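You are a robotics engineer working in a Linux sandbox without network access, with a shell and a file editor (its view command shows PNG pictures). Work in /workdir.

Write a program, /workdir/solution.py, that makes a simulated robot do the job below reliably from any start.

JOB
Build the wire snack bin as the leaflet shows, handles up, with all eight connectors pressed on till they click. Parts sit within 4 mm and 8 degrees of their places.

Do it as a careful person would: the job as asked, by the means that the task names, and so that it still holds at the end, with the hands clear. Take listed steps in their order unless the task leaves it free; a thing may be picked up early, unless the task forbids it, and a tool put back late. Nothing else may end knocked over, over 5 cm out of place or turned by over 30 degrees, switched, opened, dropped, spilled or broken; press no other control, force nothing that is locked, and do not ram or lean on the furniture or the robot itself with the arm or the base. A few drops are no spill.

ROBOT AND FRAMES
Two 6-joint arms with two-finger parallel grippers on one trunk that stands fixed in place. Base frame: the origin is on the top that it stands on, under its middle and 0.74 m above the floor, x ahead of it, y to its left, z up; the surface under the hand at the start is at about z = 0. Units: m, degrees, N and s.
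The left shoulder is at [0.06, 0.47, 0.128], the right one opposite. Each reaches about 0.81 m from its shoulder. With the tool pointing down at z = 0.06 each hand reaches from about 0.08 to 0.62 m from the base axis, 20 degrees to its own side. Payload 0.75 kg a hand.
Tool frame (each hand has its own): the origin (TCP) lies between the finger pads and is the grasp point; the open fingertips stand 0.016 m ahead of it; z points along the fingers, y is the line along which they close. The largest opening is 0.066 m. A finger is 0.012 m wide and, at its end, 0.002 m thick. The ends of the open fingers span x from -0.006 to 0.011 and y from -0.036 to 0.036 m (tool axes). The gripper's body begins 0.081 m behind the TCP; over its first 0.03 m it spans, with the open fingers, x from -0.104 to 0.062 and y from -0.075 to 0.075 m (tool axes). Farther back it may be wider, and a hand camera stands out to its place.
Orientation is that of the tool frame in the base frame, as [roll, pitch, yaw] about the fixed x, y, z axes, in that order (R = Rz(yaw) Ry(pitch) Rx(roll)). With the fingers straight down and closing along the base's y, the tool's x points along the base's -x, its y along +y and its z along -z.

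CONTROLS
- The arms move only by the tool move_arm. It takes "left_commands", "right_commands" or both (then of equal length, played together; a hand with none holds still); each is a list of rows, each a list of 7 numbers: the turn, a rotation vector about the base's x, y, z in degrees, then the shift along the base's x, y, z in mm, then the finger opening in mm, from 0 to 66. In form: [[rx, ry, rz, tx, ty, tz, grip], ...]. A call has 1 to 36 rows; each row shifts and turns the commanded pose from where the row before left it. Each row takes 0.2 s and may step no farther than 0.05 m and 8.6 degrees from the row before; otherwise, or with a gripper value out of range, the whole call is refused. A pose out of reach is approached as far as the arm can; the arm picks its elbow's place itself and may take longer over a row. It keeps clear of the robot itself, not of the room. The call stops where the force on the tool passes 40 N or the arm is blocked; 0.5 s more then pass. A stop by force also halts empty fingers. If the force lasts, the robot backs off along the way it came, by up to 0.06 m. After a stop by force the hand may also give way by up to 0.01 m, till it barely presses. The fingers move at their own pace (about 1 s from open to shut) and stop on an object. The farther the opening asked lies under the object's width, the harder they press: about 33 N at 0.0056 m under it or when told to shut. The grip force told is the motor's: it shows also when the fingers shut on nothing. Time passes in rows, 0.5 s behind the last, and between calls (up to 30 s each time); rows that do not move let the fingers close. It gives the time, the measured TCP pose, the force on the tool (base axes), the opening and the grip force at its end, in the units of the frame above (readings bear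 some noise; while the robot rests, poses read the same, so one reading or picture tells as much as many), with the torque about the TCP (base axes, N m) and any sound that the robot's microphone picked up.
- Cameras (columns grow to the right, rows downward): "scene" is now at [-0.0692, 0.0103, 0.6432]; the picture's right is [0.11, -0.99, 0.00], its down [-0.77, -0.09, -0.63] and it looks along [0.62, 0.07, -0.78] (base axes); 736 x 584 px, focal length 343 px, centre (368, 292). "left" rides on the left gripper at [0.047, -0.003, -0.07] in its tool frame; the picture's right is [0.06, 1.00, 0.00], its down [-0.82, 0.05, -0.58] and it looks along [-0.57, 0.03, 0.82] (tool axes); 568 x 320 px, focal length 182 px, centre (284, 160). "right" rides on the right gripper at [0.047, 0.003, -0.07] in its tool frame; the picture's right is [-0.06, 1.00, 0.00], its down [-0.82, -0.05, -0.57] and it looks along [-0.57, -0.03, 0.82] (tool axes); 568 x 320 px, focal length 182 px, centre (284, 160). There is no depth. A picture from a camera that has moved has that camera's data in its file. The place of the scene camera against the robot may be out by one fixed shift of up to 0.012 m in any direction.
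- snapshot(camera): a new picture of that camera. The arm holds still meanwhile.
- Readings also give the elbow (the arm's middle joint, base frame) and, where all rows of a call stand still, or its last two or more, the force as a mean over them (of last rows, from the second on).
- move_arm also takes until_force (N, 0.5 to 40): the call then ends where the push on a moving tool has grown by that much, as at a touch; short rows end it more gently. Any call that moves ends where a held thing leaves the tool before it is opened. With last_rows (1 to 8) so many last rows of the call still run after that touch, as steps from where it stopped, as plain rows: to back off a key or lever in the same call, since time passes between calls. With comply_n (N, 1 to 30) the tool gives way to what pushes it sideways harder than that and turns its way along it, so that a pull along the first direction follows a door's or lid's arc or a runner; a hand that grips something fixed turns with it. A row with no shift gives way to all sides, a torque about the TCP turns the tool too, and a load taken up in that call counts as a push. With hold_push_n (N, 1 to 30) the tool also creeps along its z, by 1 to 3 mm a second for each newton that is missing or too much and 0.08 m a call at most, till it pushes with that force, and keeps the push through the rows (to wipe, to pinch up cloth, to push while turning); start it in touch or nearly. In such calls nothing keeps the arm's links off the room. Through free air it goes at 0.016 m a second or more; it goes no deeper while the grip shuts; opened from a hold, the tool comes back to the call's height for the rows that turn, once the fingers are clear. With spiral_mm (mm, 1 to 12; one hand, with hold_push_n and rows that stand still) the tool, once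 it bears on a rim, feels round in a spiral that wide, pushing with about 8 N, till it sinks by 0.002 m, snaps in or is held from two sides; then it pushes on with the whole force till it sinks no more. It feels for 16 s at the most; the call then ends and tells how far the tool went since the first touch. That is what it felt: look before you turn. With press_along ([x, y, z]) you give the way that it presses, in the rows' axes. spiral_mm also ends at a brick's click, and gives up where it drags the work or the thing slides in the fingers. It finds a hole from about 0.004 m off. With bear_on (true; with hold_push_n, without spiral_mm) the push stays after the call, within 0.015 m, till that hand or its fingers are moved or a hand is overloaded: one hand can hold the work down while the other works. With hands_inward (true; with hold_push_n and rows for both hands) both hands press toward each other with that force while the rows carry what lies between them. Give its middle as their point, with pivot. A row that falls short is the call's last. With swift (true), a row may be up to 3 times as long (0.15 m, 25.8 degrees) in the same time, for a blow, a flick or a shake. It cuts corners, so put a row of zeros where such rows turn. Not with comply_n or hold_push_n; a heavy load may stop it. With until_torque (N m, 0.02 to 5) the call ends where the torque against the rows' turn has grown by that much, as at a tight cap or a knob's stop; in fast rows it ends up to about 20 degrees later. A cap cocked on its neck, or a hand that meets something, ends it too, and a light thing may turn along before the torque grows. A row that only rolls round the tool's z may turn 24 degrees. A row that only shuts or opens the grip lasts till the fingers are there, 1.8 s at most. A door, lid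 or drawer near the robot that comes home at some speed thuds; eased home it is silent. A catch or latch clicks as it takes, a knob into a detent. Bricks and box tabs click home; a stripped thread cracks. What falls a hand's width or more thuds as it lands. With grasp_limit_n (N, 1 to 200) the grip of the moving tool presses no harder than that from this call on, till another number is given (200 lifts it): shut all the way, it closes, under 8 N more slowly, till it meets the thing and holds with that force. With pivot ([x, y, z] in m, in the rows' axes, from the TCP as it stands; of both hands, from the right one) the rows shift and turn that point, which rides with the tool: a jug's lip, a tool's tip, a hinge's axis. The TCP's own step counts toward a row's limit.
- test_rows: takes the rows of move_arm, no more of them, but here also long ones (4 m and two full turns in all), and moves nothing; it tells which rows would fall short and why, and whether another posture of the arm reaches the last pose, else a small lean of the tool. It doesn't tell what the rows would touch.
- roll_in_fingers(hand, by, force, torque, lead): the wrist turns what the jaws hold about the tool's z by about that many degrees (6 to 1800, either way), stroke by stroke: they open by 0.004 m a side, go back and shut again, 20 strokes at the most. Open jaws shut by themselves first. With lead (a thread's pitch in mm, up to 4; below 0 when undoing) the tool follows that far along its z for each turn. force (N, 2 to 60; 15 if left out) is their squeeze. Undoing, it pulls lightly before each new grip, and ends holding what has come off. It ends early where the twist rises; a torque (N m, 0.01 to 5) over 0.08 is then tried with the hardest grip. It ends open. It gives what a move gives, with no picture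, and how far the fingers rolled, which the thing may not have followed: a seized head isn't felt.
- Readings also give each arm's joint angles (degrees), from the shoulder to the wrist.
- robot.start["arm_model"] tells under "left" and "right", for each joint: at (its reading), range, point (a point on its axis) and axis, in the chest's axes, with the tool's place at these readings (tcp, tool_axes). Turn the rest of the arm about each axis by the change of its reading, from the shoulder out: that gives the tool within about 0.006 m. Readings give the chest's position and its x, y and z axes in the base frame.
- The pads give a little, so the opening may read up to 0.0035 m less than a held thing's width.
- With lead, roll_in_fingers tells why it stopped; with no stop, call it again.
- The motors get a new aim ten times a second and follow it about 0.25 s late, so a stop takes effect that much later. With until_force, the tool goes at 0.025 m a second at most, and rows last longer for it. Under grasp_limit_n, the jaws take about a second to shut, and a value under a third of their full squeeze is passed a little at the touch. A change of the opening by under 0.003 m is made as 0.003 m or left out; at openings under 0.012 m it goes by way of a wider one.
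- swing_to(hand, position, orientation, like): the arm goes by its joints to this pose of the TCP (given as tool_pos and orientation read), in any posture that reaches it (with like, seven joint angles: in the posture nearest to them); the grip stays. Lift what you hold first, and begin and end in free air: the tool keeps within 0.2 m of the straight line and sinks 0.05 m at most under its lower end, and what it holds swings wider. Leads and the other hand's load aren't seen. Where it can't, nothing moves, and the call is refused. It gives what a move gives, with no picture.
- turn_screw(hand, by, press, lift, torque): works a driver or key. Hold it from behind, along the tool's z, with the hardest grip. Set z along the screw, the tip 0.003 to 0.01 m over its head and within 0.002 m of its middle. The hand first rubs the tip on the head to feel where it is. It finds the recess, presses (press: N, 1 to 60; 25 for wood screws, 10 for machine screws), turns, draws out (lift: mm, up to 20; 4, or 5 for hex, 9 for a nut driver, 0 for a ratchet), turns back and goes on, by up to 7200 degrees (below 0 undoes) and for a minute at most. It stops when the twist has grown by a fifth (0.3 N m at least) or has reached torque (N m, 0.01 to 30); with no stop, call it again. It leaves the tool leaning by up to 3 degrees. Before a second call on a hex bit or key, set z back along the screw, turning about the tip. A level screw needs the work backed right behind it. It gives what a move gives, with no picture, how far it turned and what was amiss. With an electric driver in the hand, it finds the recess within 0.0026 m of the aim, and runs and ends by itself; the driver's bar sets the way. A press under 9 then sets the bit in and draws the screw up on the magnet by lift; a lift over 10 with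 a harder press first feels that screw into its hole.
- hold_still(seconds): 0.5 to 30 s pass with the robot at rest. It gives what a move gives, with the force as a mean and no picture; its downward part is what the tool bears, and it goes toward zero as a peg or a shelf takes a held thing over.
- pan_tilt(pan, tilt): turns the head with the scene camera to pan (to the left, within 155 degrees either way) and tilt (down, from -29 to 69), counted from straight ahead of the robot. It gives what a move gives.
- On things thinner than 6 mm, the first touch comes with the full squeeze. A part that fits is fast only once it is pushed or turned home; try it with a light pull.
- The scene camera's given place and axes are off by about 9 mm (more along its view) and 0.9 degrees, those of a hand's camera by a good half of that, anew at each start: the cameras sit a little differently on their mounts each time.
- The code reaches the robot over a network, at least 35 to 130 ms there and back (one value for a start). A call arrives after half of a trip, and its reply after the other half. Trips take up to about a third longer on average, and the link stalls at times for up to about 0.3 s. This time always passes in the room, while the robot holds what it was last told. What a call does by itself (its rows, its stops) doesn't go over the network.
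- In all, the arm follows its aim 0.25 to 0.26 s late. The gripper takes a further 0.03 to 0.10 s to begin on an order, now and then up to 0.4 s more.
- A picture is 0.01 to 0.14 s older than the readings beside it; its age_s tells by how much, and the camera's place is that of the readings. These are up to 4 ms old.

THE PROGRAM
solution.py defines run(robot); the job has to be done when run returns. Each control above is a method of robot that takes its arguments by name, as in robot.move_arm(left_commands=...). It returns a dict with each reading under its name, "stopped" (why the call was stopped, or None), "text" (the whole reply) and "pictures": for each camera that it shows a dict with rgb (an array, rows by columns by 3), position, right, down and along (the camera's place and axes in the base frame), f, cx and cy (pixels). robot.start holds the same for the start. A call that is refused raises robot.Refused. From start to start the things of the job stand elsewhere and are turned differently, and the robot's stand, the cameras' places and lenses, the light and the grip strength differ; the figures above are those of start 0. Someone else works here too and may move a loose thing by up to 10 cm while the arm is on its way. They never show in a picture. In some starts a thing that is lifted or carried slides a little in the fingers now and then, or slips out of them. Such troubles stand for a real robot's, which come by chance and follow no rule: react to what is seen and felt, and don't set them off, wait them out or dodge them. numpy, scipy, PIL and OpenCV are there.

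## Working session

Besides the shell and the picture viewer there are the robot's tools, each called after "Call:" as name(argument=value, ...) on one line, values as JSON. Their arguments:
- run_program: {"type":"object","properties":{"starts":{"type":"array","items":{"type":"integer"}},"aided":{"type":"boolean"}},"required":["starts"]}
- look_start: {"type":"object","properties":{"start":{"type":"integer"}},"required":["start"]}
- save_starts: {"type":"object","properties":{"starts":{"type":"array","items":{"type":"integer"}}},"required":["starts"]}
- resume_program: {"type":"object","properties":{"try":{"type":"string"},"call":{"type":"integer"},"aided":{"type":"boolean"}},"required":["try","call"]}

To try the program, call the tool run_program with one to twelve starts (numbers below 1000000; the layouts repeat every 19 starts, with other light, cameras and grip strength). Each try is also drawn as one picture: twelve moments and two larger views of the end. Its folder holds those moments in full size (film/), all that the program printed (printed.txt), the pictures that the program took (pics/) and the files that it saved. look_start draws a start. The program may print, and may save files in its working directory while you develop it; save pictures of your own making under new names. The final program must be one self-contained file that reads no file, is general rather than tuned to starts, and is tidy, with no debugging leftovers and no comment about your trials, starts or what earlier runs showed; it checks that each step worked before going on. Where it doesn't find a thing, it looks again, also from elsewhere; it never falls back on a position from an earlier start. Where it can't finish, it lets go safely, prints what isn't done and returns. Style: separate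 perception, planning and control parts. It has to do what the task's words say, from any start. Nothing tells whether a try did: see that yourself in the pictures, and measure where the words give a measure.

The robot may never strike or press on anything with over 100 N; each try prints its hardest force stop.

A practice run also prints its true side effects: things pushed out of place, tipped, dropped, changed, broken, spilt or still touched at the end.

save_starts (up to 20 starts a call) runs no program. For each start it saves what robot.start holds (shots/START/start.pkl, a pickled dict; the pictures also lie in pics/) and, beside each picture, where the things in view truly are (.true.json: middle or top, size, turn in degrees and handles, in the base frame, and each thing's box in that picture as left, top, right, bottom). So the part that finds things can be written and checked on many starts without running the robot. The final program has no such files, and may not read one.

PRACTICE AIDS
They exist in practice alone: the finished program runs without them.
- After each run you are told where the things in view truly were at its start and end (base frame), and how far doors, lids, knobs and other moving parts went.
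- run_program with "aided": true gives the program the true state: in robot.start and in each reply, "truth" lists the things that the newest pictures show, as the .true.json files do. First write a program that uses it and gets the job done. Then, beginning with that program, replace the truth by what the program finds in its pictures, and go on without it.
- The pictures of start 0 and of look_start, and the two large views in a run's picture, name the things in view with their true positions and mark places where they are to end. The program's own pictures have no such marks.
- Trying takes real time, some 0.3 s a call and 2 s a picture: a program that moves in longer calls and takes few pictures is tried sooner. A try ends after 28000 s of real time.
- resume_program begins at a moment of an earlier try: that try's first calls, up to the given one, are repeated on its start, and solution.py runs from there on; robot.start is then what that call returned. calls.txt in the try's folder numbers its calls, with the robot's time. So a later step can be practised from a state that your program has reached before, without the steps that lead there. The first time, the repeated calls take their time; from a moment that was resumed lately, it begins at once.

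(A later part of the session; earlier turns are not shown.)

```bash
cd /workdir && cat src/60_control.py
```

```text
# ---------------------------------------------------------------------------
# Control
# ---------------------------------------------------------------------------


class Trouble(Exception):
    """A step did not work out."""


class OutOfReach(Trouble):
    """The left arm cannot get at a seat from where the bin stands."""


class Hand:
    """Moves one arm to true poses, making up for the play that friction gives its joints."""

    PLAY = np.array([0.08, 1.15, 0.3, 0.05, 0.1, 0.05]) * DEG
    DOUBT = np.array([0.06, 0.5, 0.17, 0.15, 0.13, 0.1]) * DEG  # of a step that turns a joint back
    STIFFNESS = np.array([5.0, 6.0, 5.0, 2.3, 2.3, 1.0]) / DEG  # N m / rad

    def __init__(self, robot, side):
        self.robot, self.side = robot, side
        self.arm = Arm(robot.start, side)
        self.opening = WIDEST
        self.load = None  # the part in the fingers, posed in the tool frame
        self.clicked = False
        self._note(robot.start)
        self.aim = self.q.copy()
        self.slack = np.zeros(6)  # the way in which each joint was last driven
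        self.tare()

    def _note(self, reply):
        self.q = self.arm.read_joints(reply)
        self.read_pose = self.arm.read_tool(reply)
        self.width = reply[self.side + "_width"]
        self.force = np.array(reply[self.side + "_ft_force"])
        self.clicked |= any(sound in str(reply.get("heard")) for sound in ("snap", "click"))

    @property
    def tool(self):
        return self.arm.tool(self.q)

    @property
    def sag(self):
        return self.aim - self.q - self.slack * self.PLAY

    @property
    def borne(self):
        """The upward force on the tool since it was last tared."""
        return self.force[2] - self.free_force

    @property
    def holds(self):
        """Whether the fingers are shut on something as thick as their load."""
        return self.opening == 0 and self.width > (0.025 if self.load.kind.slots else WIRE)

    @property
    def balls(self):
        return hand_balls(max(self.width, self.opening), self.load)

    def send(self, aims, **options):
        """Runs the motors' aim through these joint angles; says whether nothing stopped it."""
        chain = [self.aim]
        for aim in aims:
            poses = self.arm.chain(np.linspace(chain[-1], aim, 9))[0]
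            pace = 8 * gap(poses[:-1], poses[1:])
            count = 1 + int(max(norm(pace[:, :3]).max() / (7 * DEG), norm(pace[:, 3:]).max() / 0.04,
                                abs(aim - chain[-1]).max() / (6 * DEG)))
            chain.extend(np.linspace(chain[-1], aim, count + 1)[1:])
        for first in range(0, len(chain) - 1, 36):
            part = np.array(chain[first:first + 37])
            poses = self.arm.chain(part)[0]
            steps = gap(poses[:-1], poses[1:])
            rows = np.c_[steps[:, :3] / DEG, steps[:, 3:] * 1000,
                         np.full(len(steps), self.opening * 1000)]
            reply = self.robot.move_arm(**{self.side + "_commands": rows.tolist()}, **options)
            self._note(reply)
            self.aim = part[-1]
            if "commanded pose is now the measured one" in reply["text"] or reply["stopped"]:
                self.aim, self.slack = self.q.copy(), np.zeros(6)
                return False
        return True

    def follow(self, path, **options):
        """Leads the joints through these readings."""
        aims, last, sag = [], self.q, self.sag
        for q in path:
            slack = np.where(abs(q - last) > 0.01 * DEG, np.sign(q - last), self.slack)
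            if (slack != self.slack).any() and abs(q - last).max() > 2 * DEG:
                aims.append(last + sag + slack * self.PLAY)
            aims.append(q + sag + slack * self.PLAY)
            last, self.slack = q, slack
        return self.send(aims, **options)

    def glide(self, target, step=0.01, **options):
        """Moves the tool along a straight line."""
        way = gap(self.tool, target)
        count = 1 + int(max(norm(way[3:]) / step, norm(way[:3]) / (4 * DEG)))
        poses = nudged(self.tool, np.outer(np.arange(1, count + 1) / count, way))
        path, room = self.arm.joints(poses, self.q)
        if room[-1] < min(-2 * DEG, room[0]):
            raise Trouble("a straight move leads out of reach")
        return self.follow(path, **options)

    def miss(self, target, point):
        """The turn to the target pose, and the shift that this means for a point on the tool."""
        way = gap(self.tool, target)
        return np.r_[way[:3], way[3:] + np.cross(way[:3], point - self.tool[:3, 3])]

    def nudge(self, target, point, weights):
        """One small step toward a pose; it turns a joint back only where that pays."""
        slope = weights[:, None] * self.arm.jacobian(self.q, point)
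        wish = weights * self.miss(target, point) * [0.75, 0.75, 0.75, 0.75, 0.75, 1]
        doubts = (norm(slope.T) * self.DOUBT) ** 2
        best, step = np.inf, None
        for signs in product((1, -1), repeat=6):
            sizes, rest = nnls(slope * signs, wish)
            cost = rest ** 2 + doubts[(signs != self.slack) & (sizes > 0)].sum()
            if cost < best:
                best, step = cost, sizes * signs
        return self.follow([self.q + step])

    def tare(self):
        """Notes, in free air, how far the joints sag and what force is read."""
        self.free_sag, self.free_force = self.sag, self.force[2]

    def push(self, forces, point):
        """Bears down at a point of the tool with these forces in turn, till one after a click.

        Each joint is aimed past its place by as much as its share of the load takes, so that the
        tool does not swerve; what the big joints then fall short by is made up in the next step."""
        anchor, trim = self.tool, np.r_[0, self.PLAY[1], 0, 0, 0, 0]
        for force in forces:
            slope, last = self.arm.jacobian(self.q, point), self.clicked
            back = np.linalg.solve(slope, self.miss(anchor, point) * [1, 1, 1, 1, 1, 0])
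            load = -force * slope[5]
            if not self.send([self.q + back + self.free_sag + load / self.STIFFNESS + trim]) or last:
                break
            felt = -self.force @ self.arm.jacobian(self.q, self.tool[:3, 3])[3:]
            trim[1:3] += 0.6 * ((load - felt) / self.STIFFNESS)[1:3]
        self.relax()

    def relax(self):
        """Takes the strain off the joints, so that the tool stays put when it comes free."""
        self.slack = np.zeros(6)
        self.send([self.q + self.free_sag])

    def grip(self, opening):
        self.opening = opening
        self.send([self.aim])
```

```bash
cd /workdir && sed -n 1,420p src/70_job.py
```

```text
# ---------------------------------------------------------------------------
# The job
# ---------------------------------------------------------------------------

# How much a turn (rad) and a shift (m) about and along x, y and z matter when a hand closes in.
FINE_WEIGHTS = np.array([0.05, 0.05, 0.04, 1, 1, 0.4])
PANEL_WEIGHTS = np.array([0.08, 0.08, 0.1, 1, 1, 0.4])
# Pushes on a connector (N): in the grip, which slides under a harder one, and with the fingertips.
GRIPPED_PUSHES = 10, 15, 19, 22, 24, 24
TAMPING_PUSHES = 12, 19, 25, 29, 32, 32
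FINGERTIP = np.array([0.006, 0, 0.016])
AWKWARD = 3.6  # a seat that costs more than this is brought nearer first
SETBACKS = 10


class Builder:
    """The left hand fits every part; the right hand passes it the panels and watches."""

    def __init__(self, robot):
        self.robot, self.room = robot, Room()
        self.left, self.right = Hand(robot, "left"), Hand(robot, "right")
        self.eyes = Eyes(robot, (self.left, self.right), self.room)
        self.relay = None  # of the panel that is on its way
        self.sited = False  # whether the floor panel lies where the arm works best
        self.doubts = []

    # -- getting about

    def other(self, hand):
        return self.right if hand is self.left else self.left

    def other_balls(self, hand):
        other = self.other(hand)
        return arm_balls(other.arm, other.q, other.balls)

    def obstacles(self, hand):
        return Obstacles(self.room.blocks(), self.other_balls(hand))

    def travel(self, hand, q, margin=0.025):
        def way():
            return (route(hand.arm, hand.q, q, hand.balls, self.obstacles(hand), margin)
                    or route(hand.arm, hand.q, q, hand.balls, self.obstacles(hand), margin / 2))

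        vias = way()
        if not vias and q is not PARKED and not self.other(hand).load:
            self.park(self.other(hand))
            vias = way()
        if not vias:
            raise Trouble("no free way for the %s arm" % hand.side)
        if not hand.follow([q for via in vias for q in (via, via)]):
            raise Trouble("the %s arm was stopped on its way" % hand.side)

    def reach(self, hand, T):
        q, room = hand.arm.joints(T)
        if room < 0:
            raise OutOfReach("out of the %s arm's reach" % hand.side)
        self.travel(hand, q)

    def park(self, hand):
        if abs(hand.q - PARKED).max() > 5 * DEG:
            self.travel(hand, PARKED)

    def settle(self, hand, target, point, drops, weights=FINE_WEIGHTS):
        """Comes down on a pose through these heights over it, as downward steps end most exactly."""
        for drop in drops:
            hand.nudge(shift(z=drop) @ target, point + drop * UP, weights)

    # -- looking around

    def survey(self):
        for hand in self.left, self.right:
            lifts = hand.q - np.outer(np.arange(0, 40, 2), [0, DEG, 0, 0, 0, 0])
            high = lifts[np.argmax(hand.arm.tool(lifts)[:, 2, 3] > 0.33)]
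            hand.follow([high, high, np.r_[0, high[1:]], PARKED])
        self.look_over_table()
        for hand in self.right, self.left:
            self.calibrate(hand)
            self.park(hand)
        self.take_stock()

    def take_stock(self):
        self.look_over_table()
        if any(not kind.slots for kind, _ in self.room.bare_seats()):
            self.find_panels()
            self.park(self.right)
        self.find_connectors()

    def look_over_table(self):
        for head in None, (0, 52), (15, 45), (-15, 45):
            if head:
                self.robot.pan_tilt(pan=head[0], tilt=head[1])
            view = self.eyes.snap("scene")
            found = self.eyes.sight_floor(view, rough=self.room.floor is None) or bool(self.room.built)
            if self.eyes.sight_fixtures(view) and found:
                return
        raise Trouble("the floor panel, the trays or the leaflet are not to be seen")

    def look(self, hand, target, wish, taken):
        """A picture of the target from a posture unlike those taken before."""
        if not hand.load:
            hand.opening = WIDEST
        q = fresh_view(hand.arm, target, wish, hand.balls, self.obstacles(hand), taken)
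        if q is None:
            raise Trouble("no place to look from")
        taken.append(q)
        self.travel(hand, q, 0.04)
        return self.eyes.snap(hand.side)

    def calibrate(self, hand):
        taken, good = [], 0
        for _ in range(12):
            wish = Wish((0.2, 0.26, 0.32), (38, 90), (0, -70 * DEG, 70 * DEG) if good > 1 else (0,))
            view = self.look(hand, self.room.floor[:3, 3], wish, taken)
            self.eyes.sight_fingers(view)
            good += self.eyes.sight_floor(view, rough=good < 3)
            if good == 6:
                return
        if good < 4:
            raise Trouble("the %s camera does not make out the floor panel" % hand.side)

    def find_floor(self, hand):
        taken, wish = [], Wish((0.2, 0.26, 0.32), (40, 90))
        for _ in range(5):
            if self.eyes.sight_floor(self.look(hand, self.room.floor[:3, 3], wish, taken)):
                return
        raise Trouble("the floor panel is not to be seen")

    def find_connectors(self):
        room, views, taken, wish = self.room, [], [], Wish((0.22, 0.28), (40, 62))
        for x, y in (0.03, 0), (-0.14, 0), (-0.05, 0), (-0.1, -0.1), (-0.1, 0.1), (0.05, 0):
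            views.append(self.look(self.left, room.tray[:3, 3] + [x, y, 0], wish, taken))
            if len(views) > 2:
                self.eyes.sight_connectors(views)
                if not room.missing(FOOT) + room.missing(TOP):
                    return

    def find_panels(self):
        room, views, taken, wish = self.room, [], [], Wish((0.2, 0.26), (25, 70))
        room.rack_known = False
        for _ in range(5):
            views.append(self.look(self.right, room.rack[:3, 3] + 0.07 * UP, wish, taken))
            if len(views) > 1:
                self.eyes.sight_panels(views)
                if not room.missing(LONG) + room.missing(SHORT):
                    break
        room.rack_known = True

    def watch(self, kind, seat, taken):
        """A picture of a seat from the right hand."""
        wish = Wish((0.2, 0.25, 0.3, 0.36), (28, 60), face=None if kind.slots else seat[:3, 1])
        return self.look(self.right, np.r_[seat[:2, 3], 0.02 if kind is FOOT else 0.075], wish, taken)

    def view_bin(self, *views):
        """These pictures, between one from the head and one from the left hand; all locate the bin."""
        views = [self.eyes.snap("scene"), *views, self.eyes.snap("left")]
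        if not any([self.eyes.sight_floor(view) for view in views]):
            self.find_floor(self.right)
        return [self.eyes.posed(view) for view in views]

    # -- taking up and putting down

    def take(self, hand, part, grip):
        """From its waiting pose the hand moves in on a part and shuts."""
        target = part.pose @ grip
        hand.glide(target @ shift(z=-0.025))
        if not hand.glide(shift(z=0.005) @ target, until_force=15):
            raise Trouble("the %s hand met something on its way in" % hand.side)
        self.settle(hand, target, target[:3, 3], (0.002, 0))
        hand.tare()
        hand.grip(0)
        hand.load = Part(part.kind, centred(part.kind, inv(hand.tool) @ part.pose),
                         part.pose if part.home is None else part.home)
        if not hand.holds:
            raise Trouble("the grip missed the %s" % part.kind.name)

    def lift(self, hand, height):
        hand.glide(shift(z=height) @ hand.tool)
        if not hand.holds:
            raise Trouble("the %s slipped out" % hand.load.kind.name)

    def let_go(self, hand):
        """Opens the hand and draws it back; gives the part as it was left, and the grip it had."""
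        load, hand.load = hand.load, None
        part = Part(load.kind, hand.tool @ load.pose, load.home)
        hand.grip(load.kind.opening)
        hand.glide(hand.tool @ load.kind.backed)
        return part, inv(load.pose)

    def sink(self, hand, kind, grip, seat, entry, engaged):
        """Lowers the hand, first toward `entry`, till it bears; gives its height over the seat."""
        goal, weights = entry, FINE_WEIGHTS if kind.slots else PANEL_WEIGHTS
        hand.glide(shift(z=engaged + 0.011) @ goal @ grip)
        self.settle(hand, goal @ grip, goal[:3, 3], engaged + np.array([0.008, 0.004]), weights)
        hand.tare()
        waits = 4
        for _ in range(24):
            height = (hand.tool @ inv(grip))[2, 3] - seat[2, 3]
            if hand.borne > (7 if height > 0.004 else 3.5) or height < -0.006:
                break
            goal = entry if height > engaged - 0.007 else seat
            wait = (waits > 0 and height > engaged - 0.002
                    and norm((weights * hand.miss(goal @ grip, goal[:3, 3]))[:5]) > 0.0015)
            waits -= wait
            self.settle(hand, goal @ grip, goal[:3, 3], [height - (0.0005 if wait else 0.004)], weights)
        return height

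    def lower(self, hand, seat, entry):
        load = hand.load
        return self.sink(hand, load.kind, inv(load.pose), seat, entry, load.kind.engaged)

    def press(self, hand, seat, pushes):
        hand.push(pushes, seat[:3, 3])

    def tamp(self, kind, grip, seat):
        """Presses on a connector with the fingertips, and goes back to where the hand waited."""
        hand, waiting = self.left, self.left.tool
        touch = pose(grip[:3, :3], kind.height * UP - grip[:3, :3] @ FINGERTIP)
        hand.opening = RADIUS
        self.sink(hand, kind, touch, seat, seat, 0.008)
        self.press(hand, seat, TAMPING_PUSHES)
        hand.glide(shift(z=0.02) @ hand.tool)
        hand.opening = kind.opening
        hand.glide(waiting)

    def put_back(self, hand):
        """Returns the held part to where it was taken from."""
        if hand is self.left and not hand.load.kind.slots:
            self.hand_over(hand)
            hand = self.right
        home = hand.load.home
        spin = easiest_turn(hand.arm, hand.load, home, Obstacles(self.room.fixtures()[:1]))
        if spin is None:
            raise Trouble("the %s cannot be put back" % hand.load.kind.name)
        self.reach(hand, shift(z=0.05) @ home @ spin @ inv(hand.load.pose))
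        self.lower(hand, home @ spin, home @ spin)
        hand.relax()
        part, _ = self.let_go(hand)
        self.room.loose.append(Part(part.kind, part.pose))

    # -- fetching

    def fetch_connector(self, kind, seat):
        hand, room = self.left, self.room
        for _ in range(4):
            parts = [part for part in room.loose if part.kind is kind]
            if not parts:
                raise Trouble("no %s is to be seen" % kind.name)
            plan = plan_connector(hand.arm, parts, seat, room, self.other_balls(hand))
            if not plan:
                raise OutOfReach("no grip suits the %s" % kind.name)
            part, grip = plan
            planned, hand.opening = part.pose, kind.opening
            self.reach(hand, planned @ grip @ kind.backed)
            if not self.eyes.sight_connector(self.eyes.snap(hand.side), part):
                self.find_connectors()
            elif near(planned, part.pose, 5, 4):
                self.take(hand, part, grip)
                room.loose.remove(part)
                return self.lift(hand, 0.05)
        raise Trouble("no %s can be gripped" % kind.name)

    def fetch_panel(self, kind, seat):
        """The right hand draws a panel out of the rack and passes it to the left."""
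        hand, room = self.right, self.room
        self.park(self.left)
        parts = [part for part in room.loose if part.kind is kind]
        if not parts:
            raise Trouble("no %s is to be seen" % kind.name)
        self.relay = plan_panel(hand.arm, self.left.arm, parts, seat, room)
        if not self.relay:
            raise OutOfReach("no grips suit the %s" % kind.name)
        part, grip, hand.opening = self.relay.part, self.relay.grips[hand.side], kind.opening
        self.reach(hand, part.pose @ grip @ kind.backed)
        if not self.eyes.sight_panel([self.eyes.snap(hand.side), self.eyes.snap("scene")], part):
            raise Trouble("the %s is no longer in its place" % kind.name)
        self.take(hand, part, grip)
        room.loose.remove(part)
        self.lift(hand, 0.04)
        self.hand_over(hand)

    def hand_over(self, giver):
        taker, load = self.other(giver), giver.load
        self.reach(giver, self.relay.station @ inv(load.pose))
        self.eyes.sight_held_panel([self.eyes.snap("scene")], giver)
        panel, grip = Part(load.kind, giver.tool @ load.pose, load.home), self.relay.grips[taker.side]
        taker.opening = load.kind.opening
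        self.reach(taker, panel.pose @ grip @ load.kind.backed)
        self.take(taker, panel, grip)
        self.let_go(giver)
        self.park(giver)

    # -- fitting

    def line_up(self, index, taken):
        """Holds the part over its seat and measures both; gives the seat and the entry to it."""
        hand, room, eyes, kind = self.left, self.room, self.eyes, self.left.load.kind
        seat = seat_of(kind, index)
        for _ in range(3):
            floor, held = room.floor, hand.load.pose
            spin = easiest_turn(hand.arm, hand.load, floor @ seat, Obstacles(room.blocks()))
            if spin is None:
                raise OutOfReach("the hand cannot bring the %s to its seat" % kind.name)
            self.reach(hand, floor @ seat @ hover_of(kind) @ spin @ inv(held))
            views = self.view_bin() if kind is FOOT else self.view_bin(self.watch(kind, floor @ seat, taken))
            if kind.slots:
                eyes.sight_held_connector(views[-1])
            elif not eyes.sight_held_panel(views, hand):
                continue
            if near(floor, room.floor, 3, 6) and near(held, hand.load.pose, 8, 10):
                break
        for wall in room.walls_at(index) if kind is TOP else ():
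            eyes.sight_wall(views, wall)
        entry = top_entry(room, index) if kind is TOP else seat
        return room.floor @ seat @ spin, room.floor @ entry @ spin

    def bring_in(self, index):
        """Lowers the held part till it has caught in its seat, and gives that seat."""
        hand, kind, taken = self.left, self.left.load.kind, []
        for _ in range(4):
            seat, entry = self.line_up(index, taken)
            hand.clicked, self.room.touched = False, True
            height = self.lower(hand, seat, entry)
            if height < kind.caught and hand.holds:
                return seat
            hand.relax()
            self.lift(hand, kind.engaged + 0.014 - height)
        raise Trouble("the %s does not go into its seat" % kind.name)

    def fit_connector(self, kind, corner):
        hand, room = self.left, self.room
        self.fetch_connector(kind, room.floor @ seat_of(kind, corner))
        seat = self.bring_in(corner)
        for spin in 4, -4, 0, None:
            self.press(hand, seat, GRIPPED_PUSHES)
            part, grip = self.let_go(hand)
            if not hand.clicked:
                self.tamp(kind, grip, levelled(part.pose, seat[2, 3]))
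            if hand.clicked or spin is None:
                break
            self.eyes.sight_connector(self.eyes.snap(hand.side), part)
            self.take(hand, part, grip)
            self.settle(hand, levelled(part.pose, part.pose[2, 3]) @ flat(0, 0, spin * DEG) @ grip, seat[:3, 3], (0, 0))
        if not hand.clicked:
            self.doubts.append("a %s did not click" % kind.name)
        room.built[kind, corner] = Part(kind, seat_of(kind, corner))

    def check_wall(self, kind, index):
        """Measures a wall that was just let go of."""
        wall, taken = Part(kind, seat_of(kind, index)), [self.right.q]
        view = self.eyes.snap("right")
        for _ in range(3):
            if self.eyes.sight_wall(self.view_bin(view), wall):
                return wall
            view = self.watch(kind, self.room.floor @ wall.pose, taken)
        raise Trouble("the %s does not stand in the feet" % kind.name)

    def fit_panel(self, kind, index):
        hand, room = self.left, self.room
        self.fetch_panel(kind, room.floor @ seat_of(kind, index))
        for _ in range(3):
            seat = self.bring_in(index)
            hand.relax()
            part, grip = self.let_go(hand)
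            spin = inv(room.floor @ seat_of(kind, index)) @ seat
            wall = self.check_wall(kind, index)
            if stands_in_feet(wall):
                room.built[kind, index] = wall
                if abs(wall.pose[2, 1]) > 2 * DEG:
                    self.straighten(kind, index, spin @ grip)
                return
            part.pose = room.floor @ wall.pose @ spin
            self.take(hand, part, grip)
            self.lift(hand, 0.04)
        raise Trouble("the %s does not go into both feet" % kind.name)

    def straighten(self, kind, index, grip):
        """Pinches a leaning wall where it would be if it stood upright."""
        hand, wall = self.left, self.room.built[kind, index]
        wall.pose = seat_of(kind, index)
        self.take(hand, Part(kind, self.room.floor @ wall.pose), grip)
        hand.load.home = None
        self.let_go(hand)

    def drag_floor(self):
        """Slides the bin, by a fitted part, to where the left hand works better; says whether it did."""
        hand, room = self.left, self.room
        plan = plan_drag(hand.arm, room, self.other_balls(hand))
        if not plan:
            return False
        part, grip, way = plan
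        hand.opening = part.kind.opening
        self.reach(hand, room.floor @ part.pose @ grip @ part.kind.backed)
        self.eyes.sight_floor(self.eyes.snap(hand.side))
        if near(way[0], room.floor, 3, 8):
            self.take(hand, Part(part.kind, room.floor @ part.pose), grip)
            hand.load.home, room.touched = None, True
            grip = inv(room.floor) @ hand.tool
            for leg in np.array_split(way[1:], 4):
                hand.follow(hand.arm.joints(shift(z=0.001) @ leg @ grip, hand.q)[0])
            room.floor = levelled(hand.tool @ inv(grip))
            self.let_go(hand)
            self.find_floor(hand)
        return True

    def next_seat(self):
        """The easiest seat of the step that is due, after bringing the bin within reach."""
        room = self.room
        seats = [seat for seat in room.bare_seats() if seat[0] is room.bare_seats()[0][0]]
        self.park(self.right)
        for drags_left in 3, 2, 1, 0:
            costs = fitting_costs(self.left.arm, room.floor[None], room, seats)[:, 0]
            if not room.built or not drags_left or self.sited and costs.min() < AWKWARD:
                break
            moved = self.drag_floor()
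            self.sited = not moved or bool(room.fitted(LONG))
            if not moved:
                break
        return seats[costs.argmin()]

    # -- the whole
```

```bash
cd /workdir && sed -n 420,470p src/70_job.py; cat src/50_planning.py
```

```text
    # -- the whole

    def clear_hands(self):
        """Leaves both hands empty and parked, whatever they were in the middle of."""
        for hand in self.left, self.right:
            load = hand.load
            if load and (not hand.holds or load.home is None or self.other(hand).load):
                self.let_go(hand)
            elif self.obstacles(hand).clearance(*arm_balls(hand.arm, hand.q, hand.balls)) < 0.02:
                hand.glide(shift(z=0.04) @ hand.tool if load else hand.tool @ shift(z=-0.04))
        for hand in self.left, self.right:
            if hand.load:
                self.put_back(hand)
        for hand in self.left, self.right:
            self.park(hand)

    def build(self):
        setbacks, upset = 0, False
        while self.room.bare_seats():
            try:
                if upset:
                    self.clear_hands()
                    self.take_stock()
                    self.find_floor(self.left)
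                    upset = False
                kind, index = self.next_seat()
                (self.fit_connector if kind.slots else self.fit_panel)(kind, index)
            except Trouble as trouble:
                print("Setback:", trouble)
                setbacks, upset = setbacks + 1, True
                self.sited &= not isinstance(trouble, OutOfReach)
                if setbacks == SETBACKS:
                    return


def run(robot):
    builder = Builder(robot)
    try:
        builder.survey()
        builder.build()
        builder.clear_hands()
    except Trouble as trouble:
        print("Stopped:", trouble)
    undone = ["a %s is not fitted" % kind.name for kind, _ in builder.room.bare_seats()]
    print("Not done: " + "; ".join(undone + builder.doubts) if undone or builder.doubts
          else "The bin is built.")
# ---------------------------------------------------------------------------
# Planning
# ---------------------------------------------------------------------------

PARKED = np.array([0, -10, 85, 0, 100, 0]) * DEG


def block(T, size, rounding=0.0):
    """An obstacle standing on the pose T: a box whose upright edges may be rounded."""
    return T @ shift(z=size[2] / 2), np.array(size) / 2 - [rounding, rounding, 0], rounding


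def part_blocks(kind, T):
    if kind.slots:
        return [block(T, (kind.length, kind.length, kind.height), RADIUS)]
    handle = [block(T, (0.07, 2 * WIRE, kind.height + kind.handle))] if kind.handle else []
    return [block(T, (kind.length, 2 * WIRE, kind.height))] + handle


def part_balls(kind, T):
    if kind.slots:
        points, radius = np.array([[0, 0, kind.height / 2]]), RADIUS + 0.004
    else:
        along = np.linspace(-0.5, 0.5, 9) * (kind.length - 0.012)
        points, radius = grid(along, 0, np.linspace(0.006, kind.height - 0.006, 5)), 0.007
        points = np.vstack([points, grid(span(0.026, 0.013), 0, kind.height + kind.handle - 0.006)])
    return np.c_[place(T, points), np.full(len(points), radius)]


def hand_balls(opening, load=None):
    """The hand, and the part that it holds (posed in the tool frame), as balls."""
    rows = [*both_fingers(FINGER_BALLS, opening), BODY_BALLS + [0, 0, 0, 0.003]]
    return np.vstack(rows + ([part_balls(load.kind, load.pose)] if load else []))


def arm_balls(arm, q, hand):
    """Centres (for each posture) and radii of the balls of a hand and of its arm."""
    root, elbow, wrist = np.moveaxis(arm.chain(q)[1][..., 1:4, :], -2, 0)
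    links = [elbow + share * (wrist - elbow) for share in (0, 0.2, 0.4, 0.6, 0.8)]
    links += [root + share * (elbow - root) for share in (0.4, 0.7)]
    return (np.concatenate([place(arm.tool(q), hand[:, :3]), np.stack(links, -2)], -2),
            np.r_[hand[:, 3], np.full(len(links), 0.045)])


@dataclass
class Obstacles:
    blocks: list
    balls: tuple = (np.zeros((0, 3)), np.zeros(0))  # of the other arm
    table: bool = True

    def clearance(self, centres, radii):
        """For each set of balls, how far the nearest is from any obstacle (up to 6 cm)."""
        least = np.minimum(centres[..., 2] - radii if self.table else np.inf,
                           np.full(centres.shape[:-1], 0.06))
        radii = np.broadcast_to(radii, least.shape)
        for T, half, rounding in self.blocks:
            near = norm(centres - T[:3, 3]) - radii < norm(half) + rounding + 0.06
            out = abs((centres[near] - T[:3, 3]) @ T[:3, :3]) - half
            beside = norm(np.maximum(out[:, :2], 0)) + np.minimum(out[:, :2].max(1), 0) - rounding
            distance = (np.hypot(np.maximum(beside, 0), np.maximum(out[:, 2], 0))
                        + np.minimum(np.maximum(beside, out[:, 2]), 0))
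            least[near] = np.minimum(least[near], distance - radii[near])
        if len(self.balls[1]):
            apart = cdist(centres.reshape(-1, 3), self.balls[0]) - self.balls[1]
            least = np.minimum(least, apart.min(1).reshape(least.shape) - radii)
        return least.min(-1)


class Room:
    """What is known of the table. Built parts are posed in the frame of the floor panel."""

    def __init__(self):
        self.floor = self.leaflet = self.tray = self.rack = None
        self.rack_known = False
        self.touched = False  # the bin, since the floor panel was last seen
        self.loose = []
        self.built = {}

    def fitted(self, kind):
        return [seat[1] for seat in self.built if seat[0] is kind]

    def bare_seats(self):
        """The seats that are still empty, in the leaflet's order."""
        return [(kind, index) for kind, indices in STEPS for index in indices
                if (kind, index) not in self.built]

    def missing(self, kind):
        """How many parts of a kind are neither fitted nor known to lie anywhere."""
        return (sum(seat[0] is kind for seat in self.bare_seats())
                - sum(part.kind is kind for part in self.loose))

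    def walls_at(self, corner):
        return [self.built[(LONG, SHORT)[wall % 2], wall] for wall in (corner, (corner - 1) % 4)]

    def free_spots(self):
        """Places in and around the connector tray where a loose connector may stand."""
        spots = grid(np.arange(-0.34, 0.18, 0.003), span(0.26, 0.003), 0) + self.tray[:3, 3]
        spots[:, 2] = TRAY_FLOOR * (abs(place(inv(self.tray), spots)[:, :2]) < np.array(TRAY[:2]) / 2).all(1)
        taken = Obstacles(self.fixtures()[1:2] + self.bin(self.floor)[:1], table=False)
        return spots[taken.clearance(spots[:, None], np.zeros(1)) > 0.01]

    def fixtures(self):
        board = self.leaflet @ pose(turn(1, -LEAFLET_LEAN), (LEAFLET[0] / 2, 0, 0))
        return [block(board @ shift(x=-0.06), (0.12, LEAFLET[1], LEAFLET[2] / np.cos(LEAFLET_LEAN))),
                block(self.leaflet, (*LEAFLET[:2], 0.01)), block(self.tray, (*TRAY[:2], 0.008)),
                block(self.rack, (*TRAY[:2], 0.022 if self.rack_known else 0.145))]

    def around_bin(self, skip=()):
        return self.fixtures() + [b for part in self.loose if part not in skip
                                  for b in part_blocks(part.kind, part.pose)]

    def bin(self, floor, skip=()):
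        blocks = [block(floor, (*2 * (STUDS[0, :2] + RADIUS), DISC_HEIGHT), RADIUS)]
        blocks += [block(floor @ shift(*stud), (0.01, 0.01, STUD_HEIGHT)) for stud in STUDS]
        return blocks + [b for part in self.built.values() if part not in skip
                         for b in part_blocks(part.kind, floor @ part.pose)]

    def blocks(self, skip=()):
        return self.around_bin(skip) + self.bin(self.floor, skip)


def strain(arm, poses, hand, obstacles, least=0.002, roomy=0.012):
    """Joint angles for tool poses, and a cost that grows near obstacles and joint limits."""
    q, room = arm.joints(poses)
    cost = np.full(room.shape, np.inf)
    reached = room > 3 * DEG
    if reached.any():
        clear = obstacles.clearance(*arm_balls(arm, q[reached], hand))
        cost[reached] = np.where(clear < least, np.inf,
                                 3 * np.clip(1 - clear / roomy, 0, 1) ** 2
                                 + 3 * np.clip(1 - room[reached] / (25 * DEG), 0, 1) ** 2)
    return q, cost


def route(arm, start, goal, hand, obstacles, margin=0.02):
    """Postures to pass through, straight in joint space, or None."""
    ends = obstacles.clearance(*arm_balls(arm, np.array([start, goal]), hand))

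    def asides(q):
        raised, room = arm.joints(pose(t=np.outer([0.04, 0.08, 0.14], UP)) @ arm.tool(q), q)
        drawn = q - np.outer([12, 25, 40], [0, DEG, 0, 0, 0, 0])
        return [q, *raised[room > 3 * DEG], *drawn, np.r_[q[0], PARKED[1:]]]

    def stepped(vias):
        legs = [np.linspace(a, b, 2 + int(abs(b - a).max() / (2 * DEG)))
                for a, b in zip([start] + vias, vias + [goal])]
        return np.vstack(legs)

    options = [[a, b] for a, b in product(asides(start), asides(goal))]
    options.sort(key=lambda vias: abs(np.diff([start, *vias, goal], axis=0)).max(1).sum())
    for vias in options:
        path = stepped(vias)
        centres, radii = arm_balls(arm, path, hand)
        gone = np.r_[0, np.cumsum(norm(np.diff(centres[:, 0], axis=0)))]
        needed = np.minimum(margin, np.minimum(ends[0] + 0.2 * gone,
                                               ends[1] + 0.2 * (gone[-1] - gone)) - 0.002)
        if (obstacles.clearance(centres, radii) >= needed).all():
            return [q for q in vias if q is not start and q is not goal] + [goal]
    return None


def bearing(arm, points):
    out = points - arm.shoulder
    return np.arctan2(out[..., 1], out[..., 0])


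def viewpoints(arm, target, distances, rolls):
    """Tool poses whose camera has the target just past the fingertips, and their lines of sight."""
    heading, tilt, roll, distance = grid(bearing(arm, target) + span(90, 15) * DEG,
                                         np.arange(-20, 71, 10) * DEG, rolls, distances).T
    R = pointing(heading, tilt) @ turn(2, roll)
    mount = arm.mount()
    sights = distance[:, None] * (R @ mount[:3, :3] @ np.array([0, -0.29, 0.957]))
    return pose(R, target - sights - R @ mount[:3, 3]), sights


@dataclass
class Wish:
    """From where a picture is best taken."""
    distances: tuple
    steepness: tuple  # least and most degrees below the level
    rolls: tuple = (0,)
    face: np.ndarray = None  # the normal of a panel that should be seen squarely


def fresh_view(arm, target, wish, hand, obstacles, taken):
    """A posture for a picture of the target that differs from the postures already taken."""
    farthest = max(wish.distances)
    poses, sights = viewpoints(arm, target, [*wish.distances, *farthest + np.array([0.05, 0.1, 0.18])],
                               wish.rolls)
    down = np.arcsin(-sights[:, 2] / norm(sights)) / DEG
    poses, sights, down = (values[down > 15] for values in (poses, sights, down))
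    q, cost = strain(arm, poses, hand, obstacles, 0.04, 0.06)
    cost += (0.2 * (abs(q[:, 3]) + abs(q[:, 5])) - 2 * np.sin(down * DEG)
             + 50 * np.maximum(norm(sights) - farthest, 0) + 0.3 * abs(down - down.clip(*wish.steepness)))
    if wish.face is not None:
        cost -= 12 * np.minimum(abs(sights @ wish.face) / norm(sights), 0.65)
    if taken:
        weights = [3, 2, 2, 1, 1, 0.5]
        cost -= 3 * np.minimum(cdist(q * weights, np.array(taken) * weights).min(1), 1.5)
    return q[cost.argmin()] if np.isfinite(cost).any() else None


def connector_grips(kind, step=7.5):
    """Tool poses in a connector's frame, and how little each is liked."""
    heading, tilt, back = grid(np.arange(0, 360, step) * DEG, np.arange(12, 61, 8) * DEG,
                               [0, 0.005]).T
    grips = (pose(pointing(heading, tilt), (kind.height - 0.009) * UP)
             @ pose(t=np.outer(back, -UP)) @ shift(x=-0.002))
    return grips, abs(tilt / DEG - 18) / 20 + 60 * back + 0.3 * np.sin(2 * heading) ** 2


def twist(q):
    """Pressing with a rolled forearm loads its weakest joint."""
    return 0.5 * abs(np.sin(q[..., 3]))


def plan_connector(arm, parts, seat, room, other):
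    """The loose connector to fetch for a seat and the grip on it; None if none works."""
    kind = parts[0].kind
    grips, cost = connector_grips(kind)
    seated = (seat @ kind.turns)[:, None] @ grips
    hand = hand_balls(kind.opening)
    obstacles = Obstacles(room.blocks(), other)
    q, placing = strain(arm, seated, hand_balls(0.042), obstacles, roomy=0.006)
    placing += twist(q) + strain(arm, shift(z=0.035) @ seated, hand, obstacles)[1]
    cost = cost + placing.min(0)
    usable = np.flatnonzero(np.isfinite(cost))
    best, choice = np.inf, None
    for part in parts if len(usable) else ():
        obstacles = Obstacles(room.blocks([part]), other)
        held = part.pose @ grips[usable]
        total = cost[usable] + sum(share * strain(arm, T, hand, obstacles)[1] for share, T in (
            (1.0, held), (0.3, held @ kind.backed), (0.3, shift(z=0.05) @ held)))
        if total.min() < best:
            best, choice = total.min(), (part, grips[usable[total.argmin()]])
    return choice


def easiest_turn(arm, load, seat, obstacles):
    """Of the turns in which a held part fits a seat, the one that suits the arm; None if none does."""
    q, room = arm.joints(seat @ load.kind.turns @ inv(load.pose))
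    clear = obstacles.clearance(*arm_balls(arm, q, hand_balls(load.kind.opening - 0.008)))
    ease = np.minimum(room / (25 * DEG), (clear + 0.003) / 0.012)
    if ease.max() < 0:
        return None
    return load.kind.turns[np.argmax(np.where(ease < 0, -np.inf, np.minimum(ease, 1) - 0.3 * twist(q)))]


def hover_of(kind):
    """In the frame of a seat: where its part waits. A short wall slides in from outside."""
    return shift(0, 0.022 * (kind is SHORT), 0.04)


def panel_grips(kind, alongs, heading, tilts):
    """Tool poses on a panel's top edge, in the panel's frame."""
    along, tilt = grid(alongs, tilts * DEG).T
    return pose(pointing(heading, tilt), grid(along, 0, kind.height - 0.012))


def placing_grips(kind):
    """The left hand's grips on a panel, and how little each is liked."""
    grips = panel_grips(kind, np.linspace(0, kind.length / 2 - 0.02, 4), np.pi, np.arange(10, 60, 8))
    return grips, 25 * grips[:, 0, 3] + np.maximum(np.pi - lean_of(grips) - 25 * DEG, 0) / (30 * DEG)


@dataclass
class Relay:
    """How a panel gets from the rack into the left hand."""
    part: Part
    station: np.ndarray  # the panel's pose when it changes hands
    grips: dict  # of each hand, in the panel's frame


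def panel_strain(arm, panels, grips, obstacles):
    """For each pose of a panel and each grip on it, the cost of coming in and holding it."""
    held, hand = panels[:, None] @ grips, hand_balls(LONG.opening)
    q, cost = strain(arm, held, hand, obstacles, 0.006, 0.03)
    return cost + 0.5 * twist(q) + 0.5 * strain(arm, held @ LONG.backed, hand, obstacles, 0.006, 0.03)[1]


def plan_panel(giver, taker, parts, seat, room):
    """The relay for one of the loose panels, or None."""
    kind = parts[0].kind
    gives = panel_grips(kind, [0.014 - kind.length / 2], 0, np.arange(20, 66, 7.5))
    takes, dislike = placing_grips(kind)
    hand, everything = hand_balls(kind.opening), Obstacles(room.blocks())
    hovering = (seat @ hover_of(kind) @ kind.turns)[:, None] @ takes
    placing = (panel_strain(taker, seat @ kind.turns, takes, everything) + dislike
               + 0.5 * strain(taker, hovering, hand, everything)[1])
    picking = np.vstack([panel_strain(giver, part.pose @ kind.turns, gives,
                                      Obstacles(room.blocks([part]))) for part in parts])
    x, y, yaw, z = grid([0.36, 0.42, 0.48], [-0.08, -0.02, 0.04, 0.1], np.arange(60, 121, 15) * DEG,
                        [0.17, 0.21]).T
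    stations, balls = flat(x, y, yaw, z), part_balls(kind, np.eye(4))
    stations = stations[everything.clearance(place(stations, balls[:, :3]), balls[:, 3]) > 0.025]
    apart = np.array([np.minimum(*(Obstacles([], (place(give, hand[:, :3]), hand[:, 3]), False)
                                   .clearance(place(T, hand[:, :3]), hand[:, 3])
                                   for T in (takes, takes @ kind.backed))) for give in gives])
    total = ((0.5 * panel_strain(giver, stations, gives, everything) + picking.min(0))[:, :, None]
             + (0.5 * panel_strain(taker, stations, takes, everything) + placing.min(0))[:, None]
             + np.where(apart < 0.015, np.inf, 40 * np.maximum(0.04 - apart, 0)))
    if not np.isfinite(total).any():
        return None
    station, give, take = np.unravel_index(total.argmin(), total.shape)
    part, spin = divmod(picking[:, give].argmin(), 2)
    parts[part].pose = parts[part].pose @ kind.turns[spin]
    return Relay(parts[part], stations[station], {giver.side: gives[give], taker.side: takes[take]})


def centred(kind, held):
    """A part's pose in the tool frame once the pads have pushed it, and laid a panel flat, between them."""
    normal = np.sign(held[1, 1]) * held[:3, 1]
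    T = held.copy() if kind.slots else pose(rotation(np.cross(normal, [0, 1, 0]))) @ held
    T[1, 3] = 0
    return T


def stands_in_feet(wall):
    """Whether both lower corners of a wall are down in the slots."""
    corners = place(wall.pose, grid([-0.5, 0.5], 0, 0) * wall.kind.length)
    return corners[:, 2].max() < wall.kind.seat + 0.007


def top_entry(room, corner):
    """Where a top connector best meets two walls as they stand; its centre post has to miss both."""
    seat = seat_of(TOP, corner)
    entry = seat.copy()
    for wall in room.walls_at(corner):
        outward = -(inv(wall.pose) @ seat @ shift(z=TOP.engaged))[1, 3]
        entry[:2, 3] += wall.pose[:2, 1] * max(outward, 0.5 * outward)
    return entry


def footprint(floors):
    points = np.vstack([np.linspace(STUDS[i - 1], STUDS[i], 7)[1:] for i in range(4)])
    return place(floors, points + 0.005 * UP), np.full(len(points), RADIUS)


def grips_on(kind, coarse=False):
    """The left hand's grips on a part as it sits in the bin, and how little each is liked."""
    if not kind.slots:
        grips, dislike = placing_grips(kind)
        return np.vstack(kind.turns[:, None] @ grips), np.tile(dislike, 2)
    grips, dislike = connector_grips(kind, 45 if coarse else 7.5)
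    rows = np.arange(len(grips)).reshape(-1, 7, 2)
    rows = rows[1::2, 1:, 1] if coarse and kind is TOP else rows[:, 1::2, 0] if coarse else rows[..., 0]
    return grips[rows.ravel()], dislike[rows.ravel()]


@cache
def free_grips(kind, index):
    """Those of the coarse grips on a seated part that keep clear of the parts fitted before it."""
    grips, dislike = grips_on(kind, coarse=True)
    room = Room()
    for seat in takewhile(lambda seat: seat[0] is not kind, room.bare_seats()):
        room.built[seat] = Part(seat[0], seat_of(*seat))
    hand, tools = hand_balls(kind.opening - 0.006), seat_of(kind, index) @ grips
    clear = np.minimum(*(Obstacles(room.bin(np.eye(4))).clearance(place(T, hand[:, :3]), hand[:, 3])
                         for T in (tools, tools @ kind.backed)))
    free = clear > (0.002 if kind.slots else 0.006)
    return grips[free], dislike[free]


def fitting_costs(arm, floors, room, seats):
    """How awkward each seat is for the arm to get at, with the floor panel at each of these poses."""
    leaflet, costs = Obstacles(room.fixtures()[:1]), []
    hand = np.array([[0, 0, -0.1, 0.05], [0, 0, -0.16, 0.043], [0, 0, -0.2, 0.048]])
    for kind, index in seats:
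        grips, dislike = free_grips(kind, index)
        tools = (floors @ seat_of(kind, index))[:, None] @ grips
        cost = np.maximum(*(strain(arm, T @ tools, hand, leaflet, roomy=0.025)[1]
                            for T in (np.eye(4), shift(z=0.04))))
        costs.append(np.minimum((cost + dislike).min(1), 8))
    return np.array(costs)


def site_cost(arm, floors, room):
    """How awkward the rest of the job is, above all its next step, at each of these sites."""
    seats = room.bare_seats()
    costs = fitting_costs(arm, floors, room, seats)
    due = [kind is seats[0][0] for kind, _ in seats]
    return costs.max(0) + 0.2 * costs.sum(0) + costs[due].max(0)


def drag_grip(arm, way, room, other):
    """A fitted part that lies open, and a grip on it that can follow this way."""
    uppers = [part for part in room.built.values() if part.kind is not FOOT]
    around, best, choice = Obstacles(room.around_bin(), other), 6, None
    for part in uppers or room.built.values():
        grips, dislike = grips_on(part.kind)
        hand = hand_balls(part.kind.opening)
        free = Obstacles(room.bin(np.eye(4), [part])[1:]).clearance(
            place(part.pose @ grips, hand[:, :3]), hand[:, 3]) > 0.005
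        held = way[::5, None] @ part.pose @ grips
        q, costs = strain(arm, np.concatenate([held, held[[0, -1]] @ part.kind.backed]), hand, around,
                          0.005)
        smooth = abs(np.diff(q[:5], axis=0)).max((0, 2)) < 60 * DEG
        costs = np.where(free & smooth, dislike + costs.max(0), np.inf)
        if costs.min() < best:
            best, choice = costs.min(), (part, grips[costs.argmin()])
    return choice


def clear_way(around, start, move, extent, needed):
    """Poses of the floor panel along a move (x, y, yaw), or its first part, past all obstacles."""
    share = np.linspace(0, 1, 21)[:, None]
    for shifting, turning, bulge in (1, 1, 0), (2, 0.5, 0), (0.5, 2, 0), (1, 1, 0.16):
        whole, part = (flat(*(start + move * s ** [shifting, shifting, turning]
                              + bulge * s * (1 - s) * [1, -1, 0]).T) for s in (share, extent * share))
        if around.clearance(*footprint(whole)).min() >= needed:
            return part
    return None


def plan_drag(arm, room, other):
    """A fitted part, a grip on it and the floor panel's way to a better site; None if there is none."""
    around = Obstacles(room.around_bin(), table=False)
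    x, y, yaw = *room.floor[:2, 3], yaw_of(room.floor)
    moves = grid(span(0.18, 0.009), span(0.216, 0.009), span(105, 7.5) * DEG)
    moves = moves[x + moves[:, 0] > room.leaflet[0, 3] + 0.18]
    floors = flat(*(moves + [x, y, yaw]).T)
    clear = around.clearance(*footprint(floors))
    seats = np.array([seat_of(*seat)[:3, 3] for seat in room.bare_seats()])
    far = norm(place(floors, seats) - arm.shoulder).max(1) + np.where(clear < 0.008, np.inf, 0)
    rows = np.argsort(far)[:min(3300, np.isfinite(far).sum())]
    rows = np.r_[rows[:200], rows[200:900:3], rows[900::12]]
    moves = moves[rows]
    cost = (site_cost(arm, floors[rows], room) + 40 * np.maximum(0.02 - clear[rows], 0)
            + 0.1 * abs(moves[:, 2]))
    better = np.flatnonzero(cost < site_cost(arm, room.floor[None], room)[0] - 0.5)
    needed = min(0.008, around.clearance(*footprint(room.floor[None]))[0] - 0.002)
    tries = Counter()  # for each turn, so that the search does not dwell on one that cannot be made
    for extent, k in product((1, 0.5), better[np.argsort(cost[better])]):
        if tries[extent, moves[k, 2]] < 4:
            way = clear_way(around, np.array([x, y, yaw]), moves[k], extent, needed)
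            tries[extent, moves[k, 2]] += way is not None
            choice = way is not None and drag_grip(arm, way, room, other)
            if choice:
                return *choice, way
    return None
```

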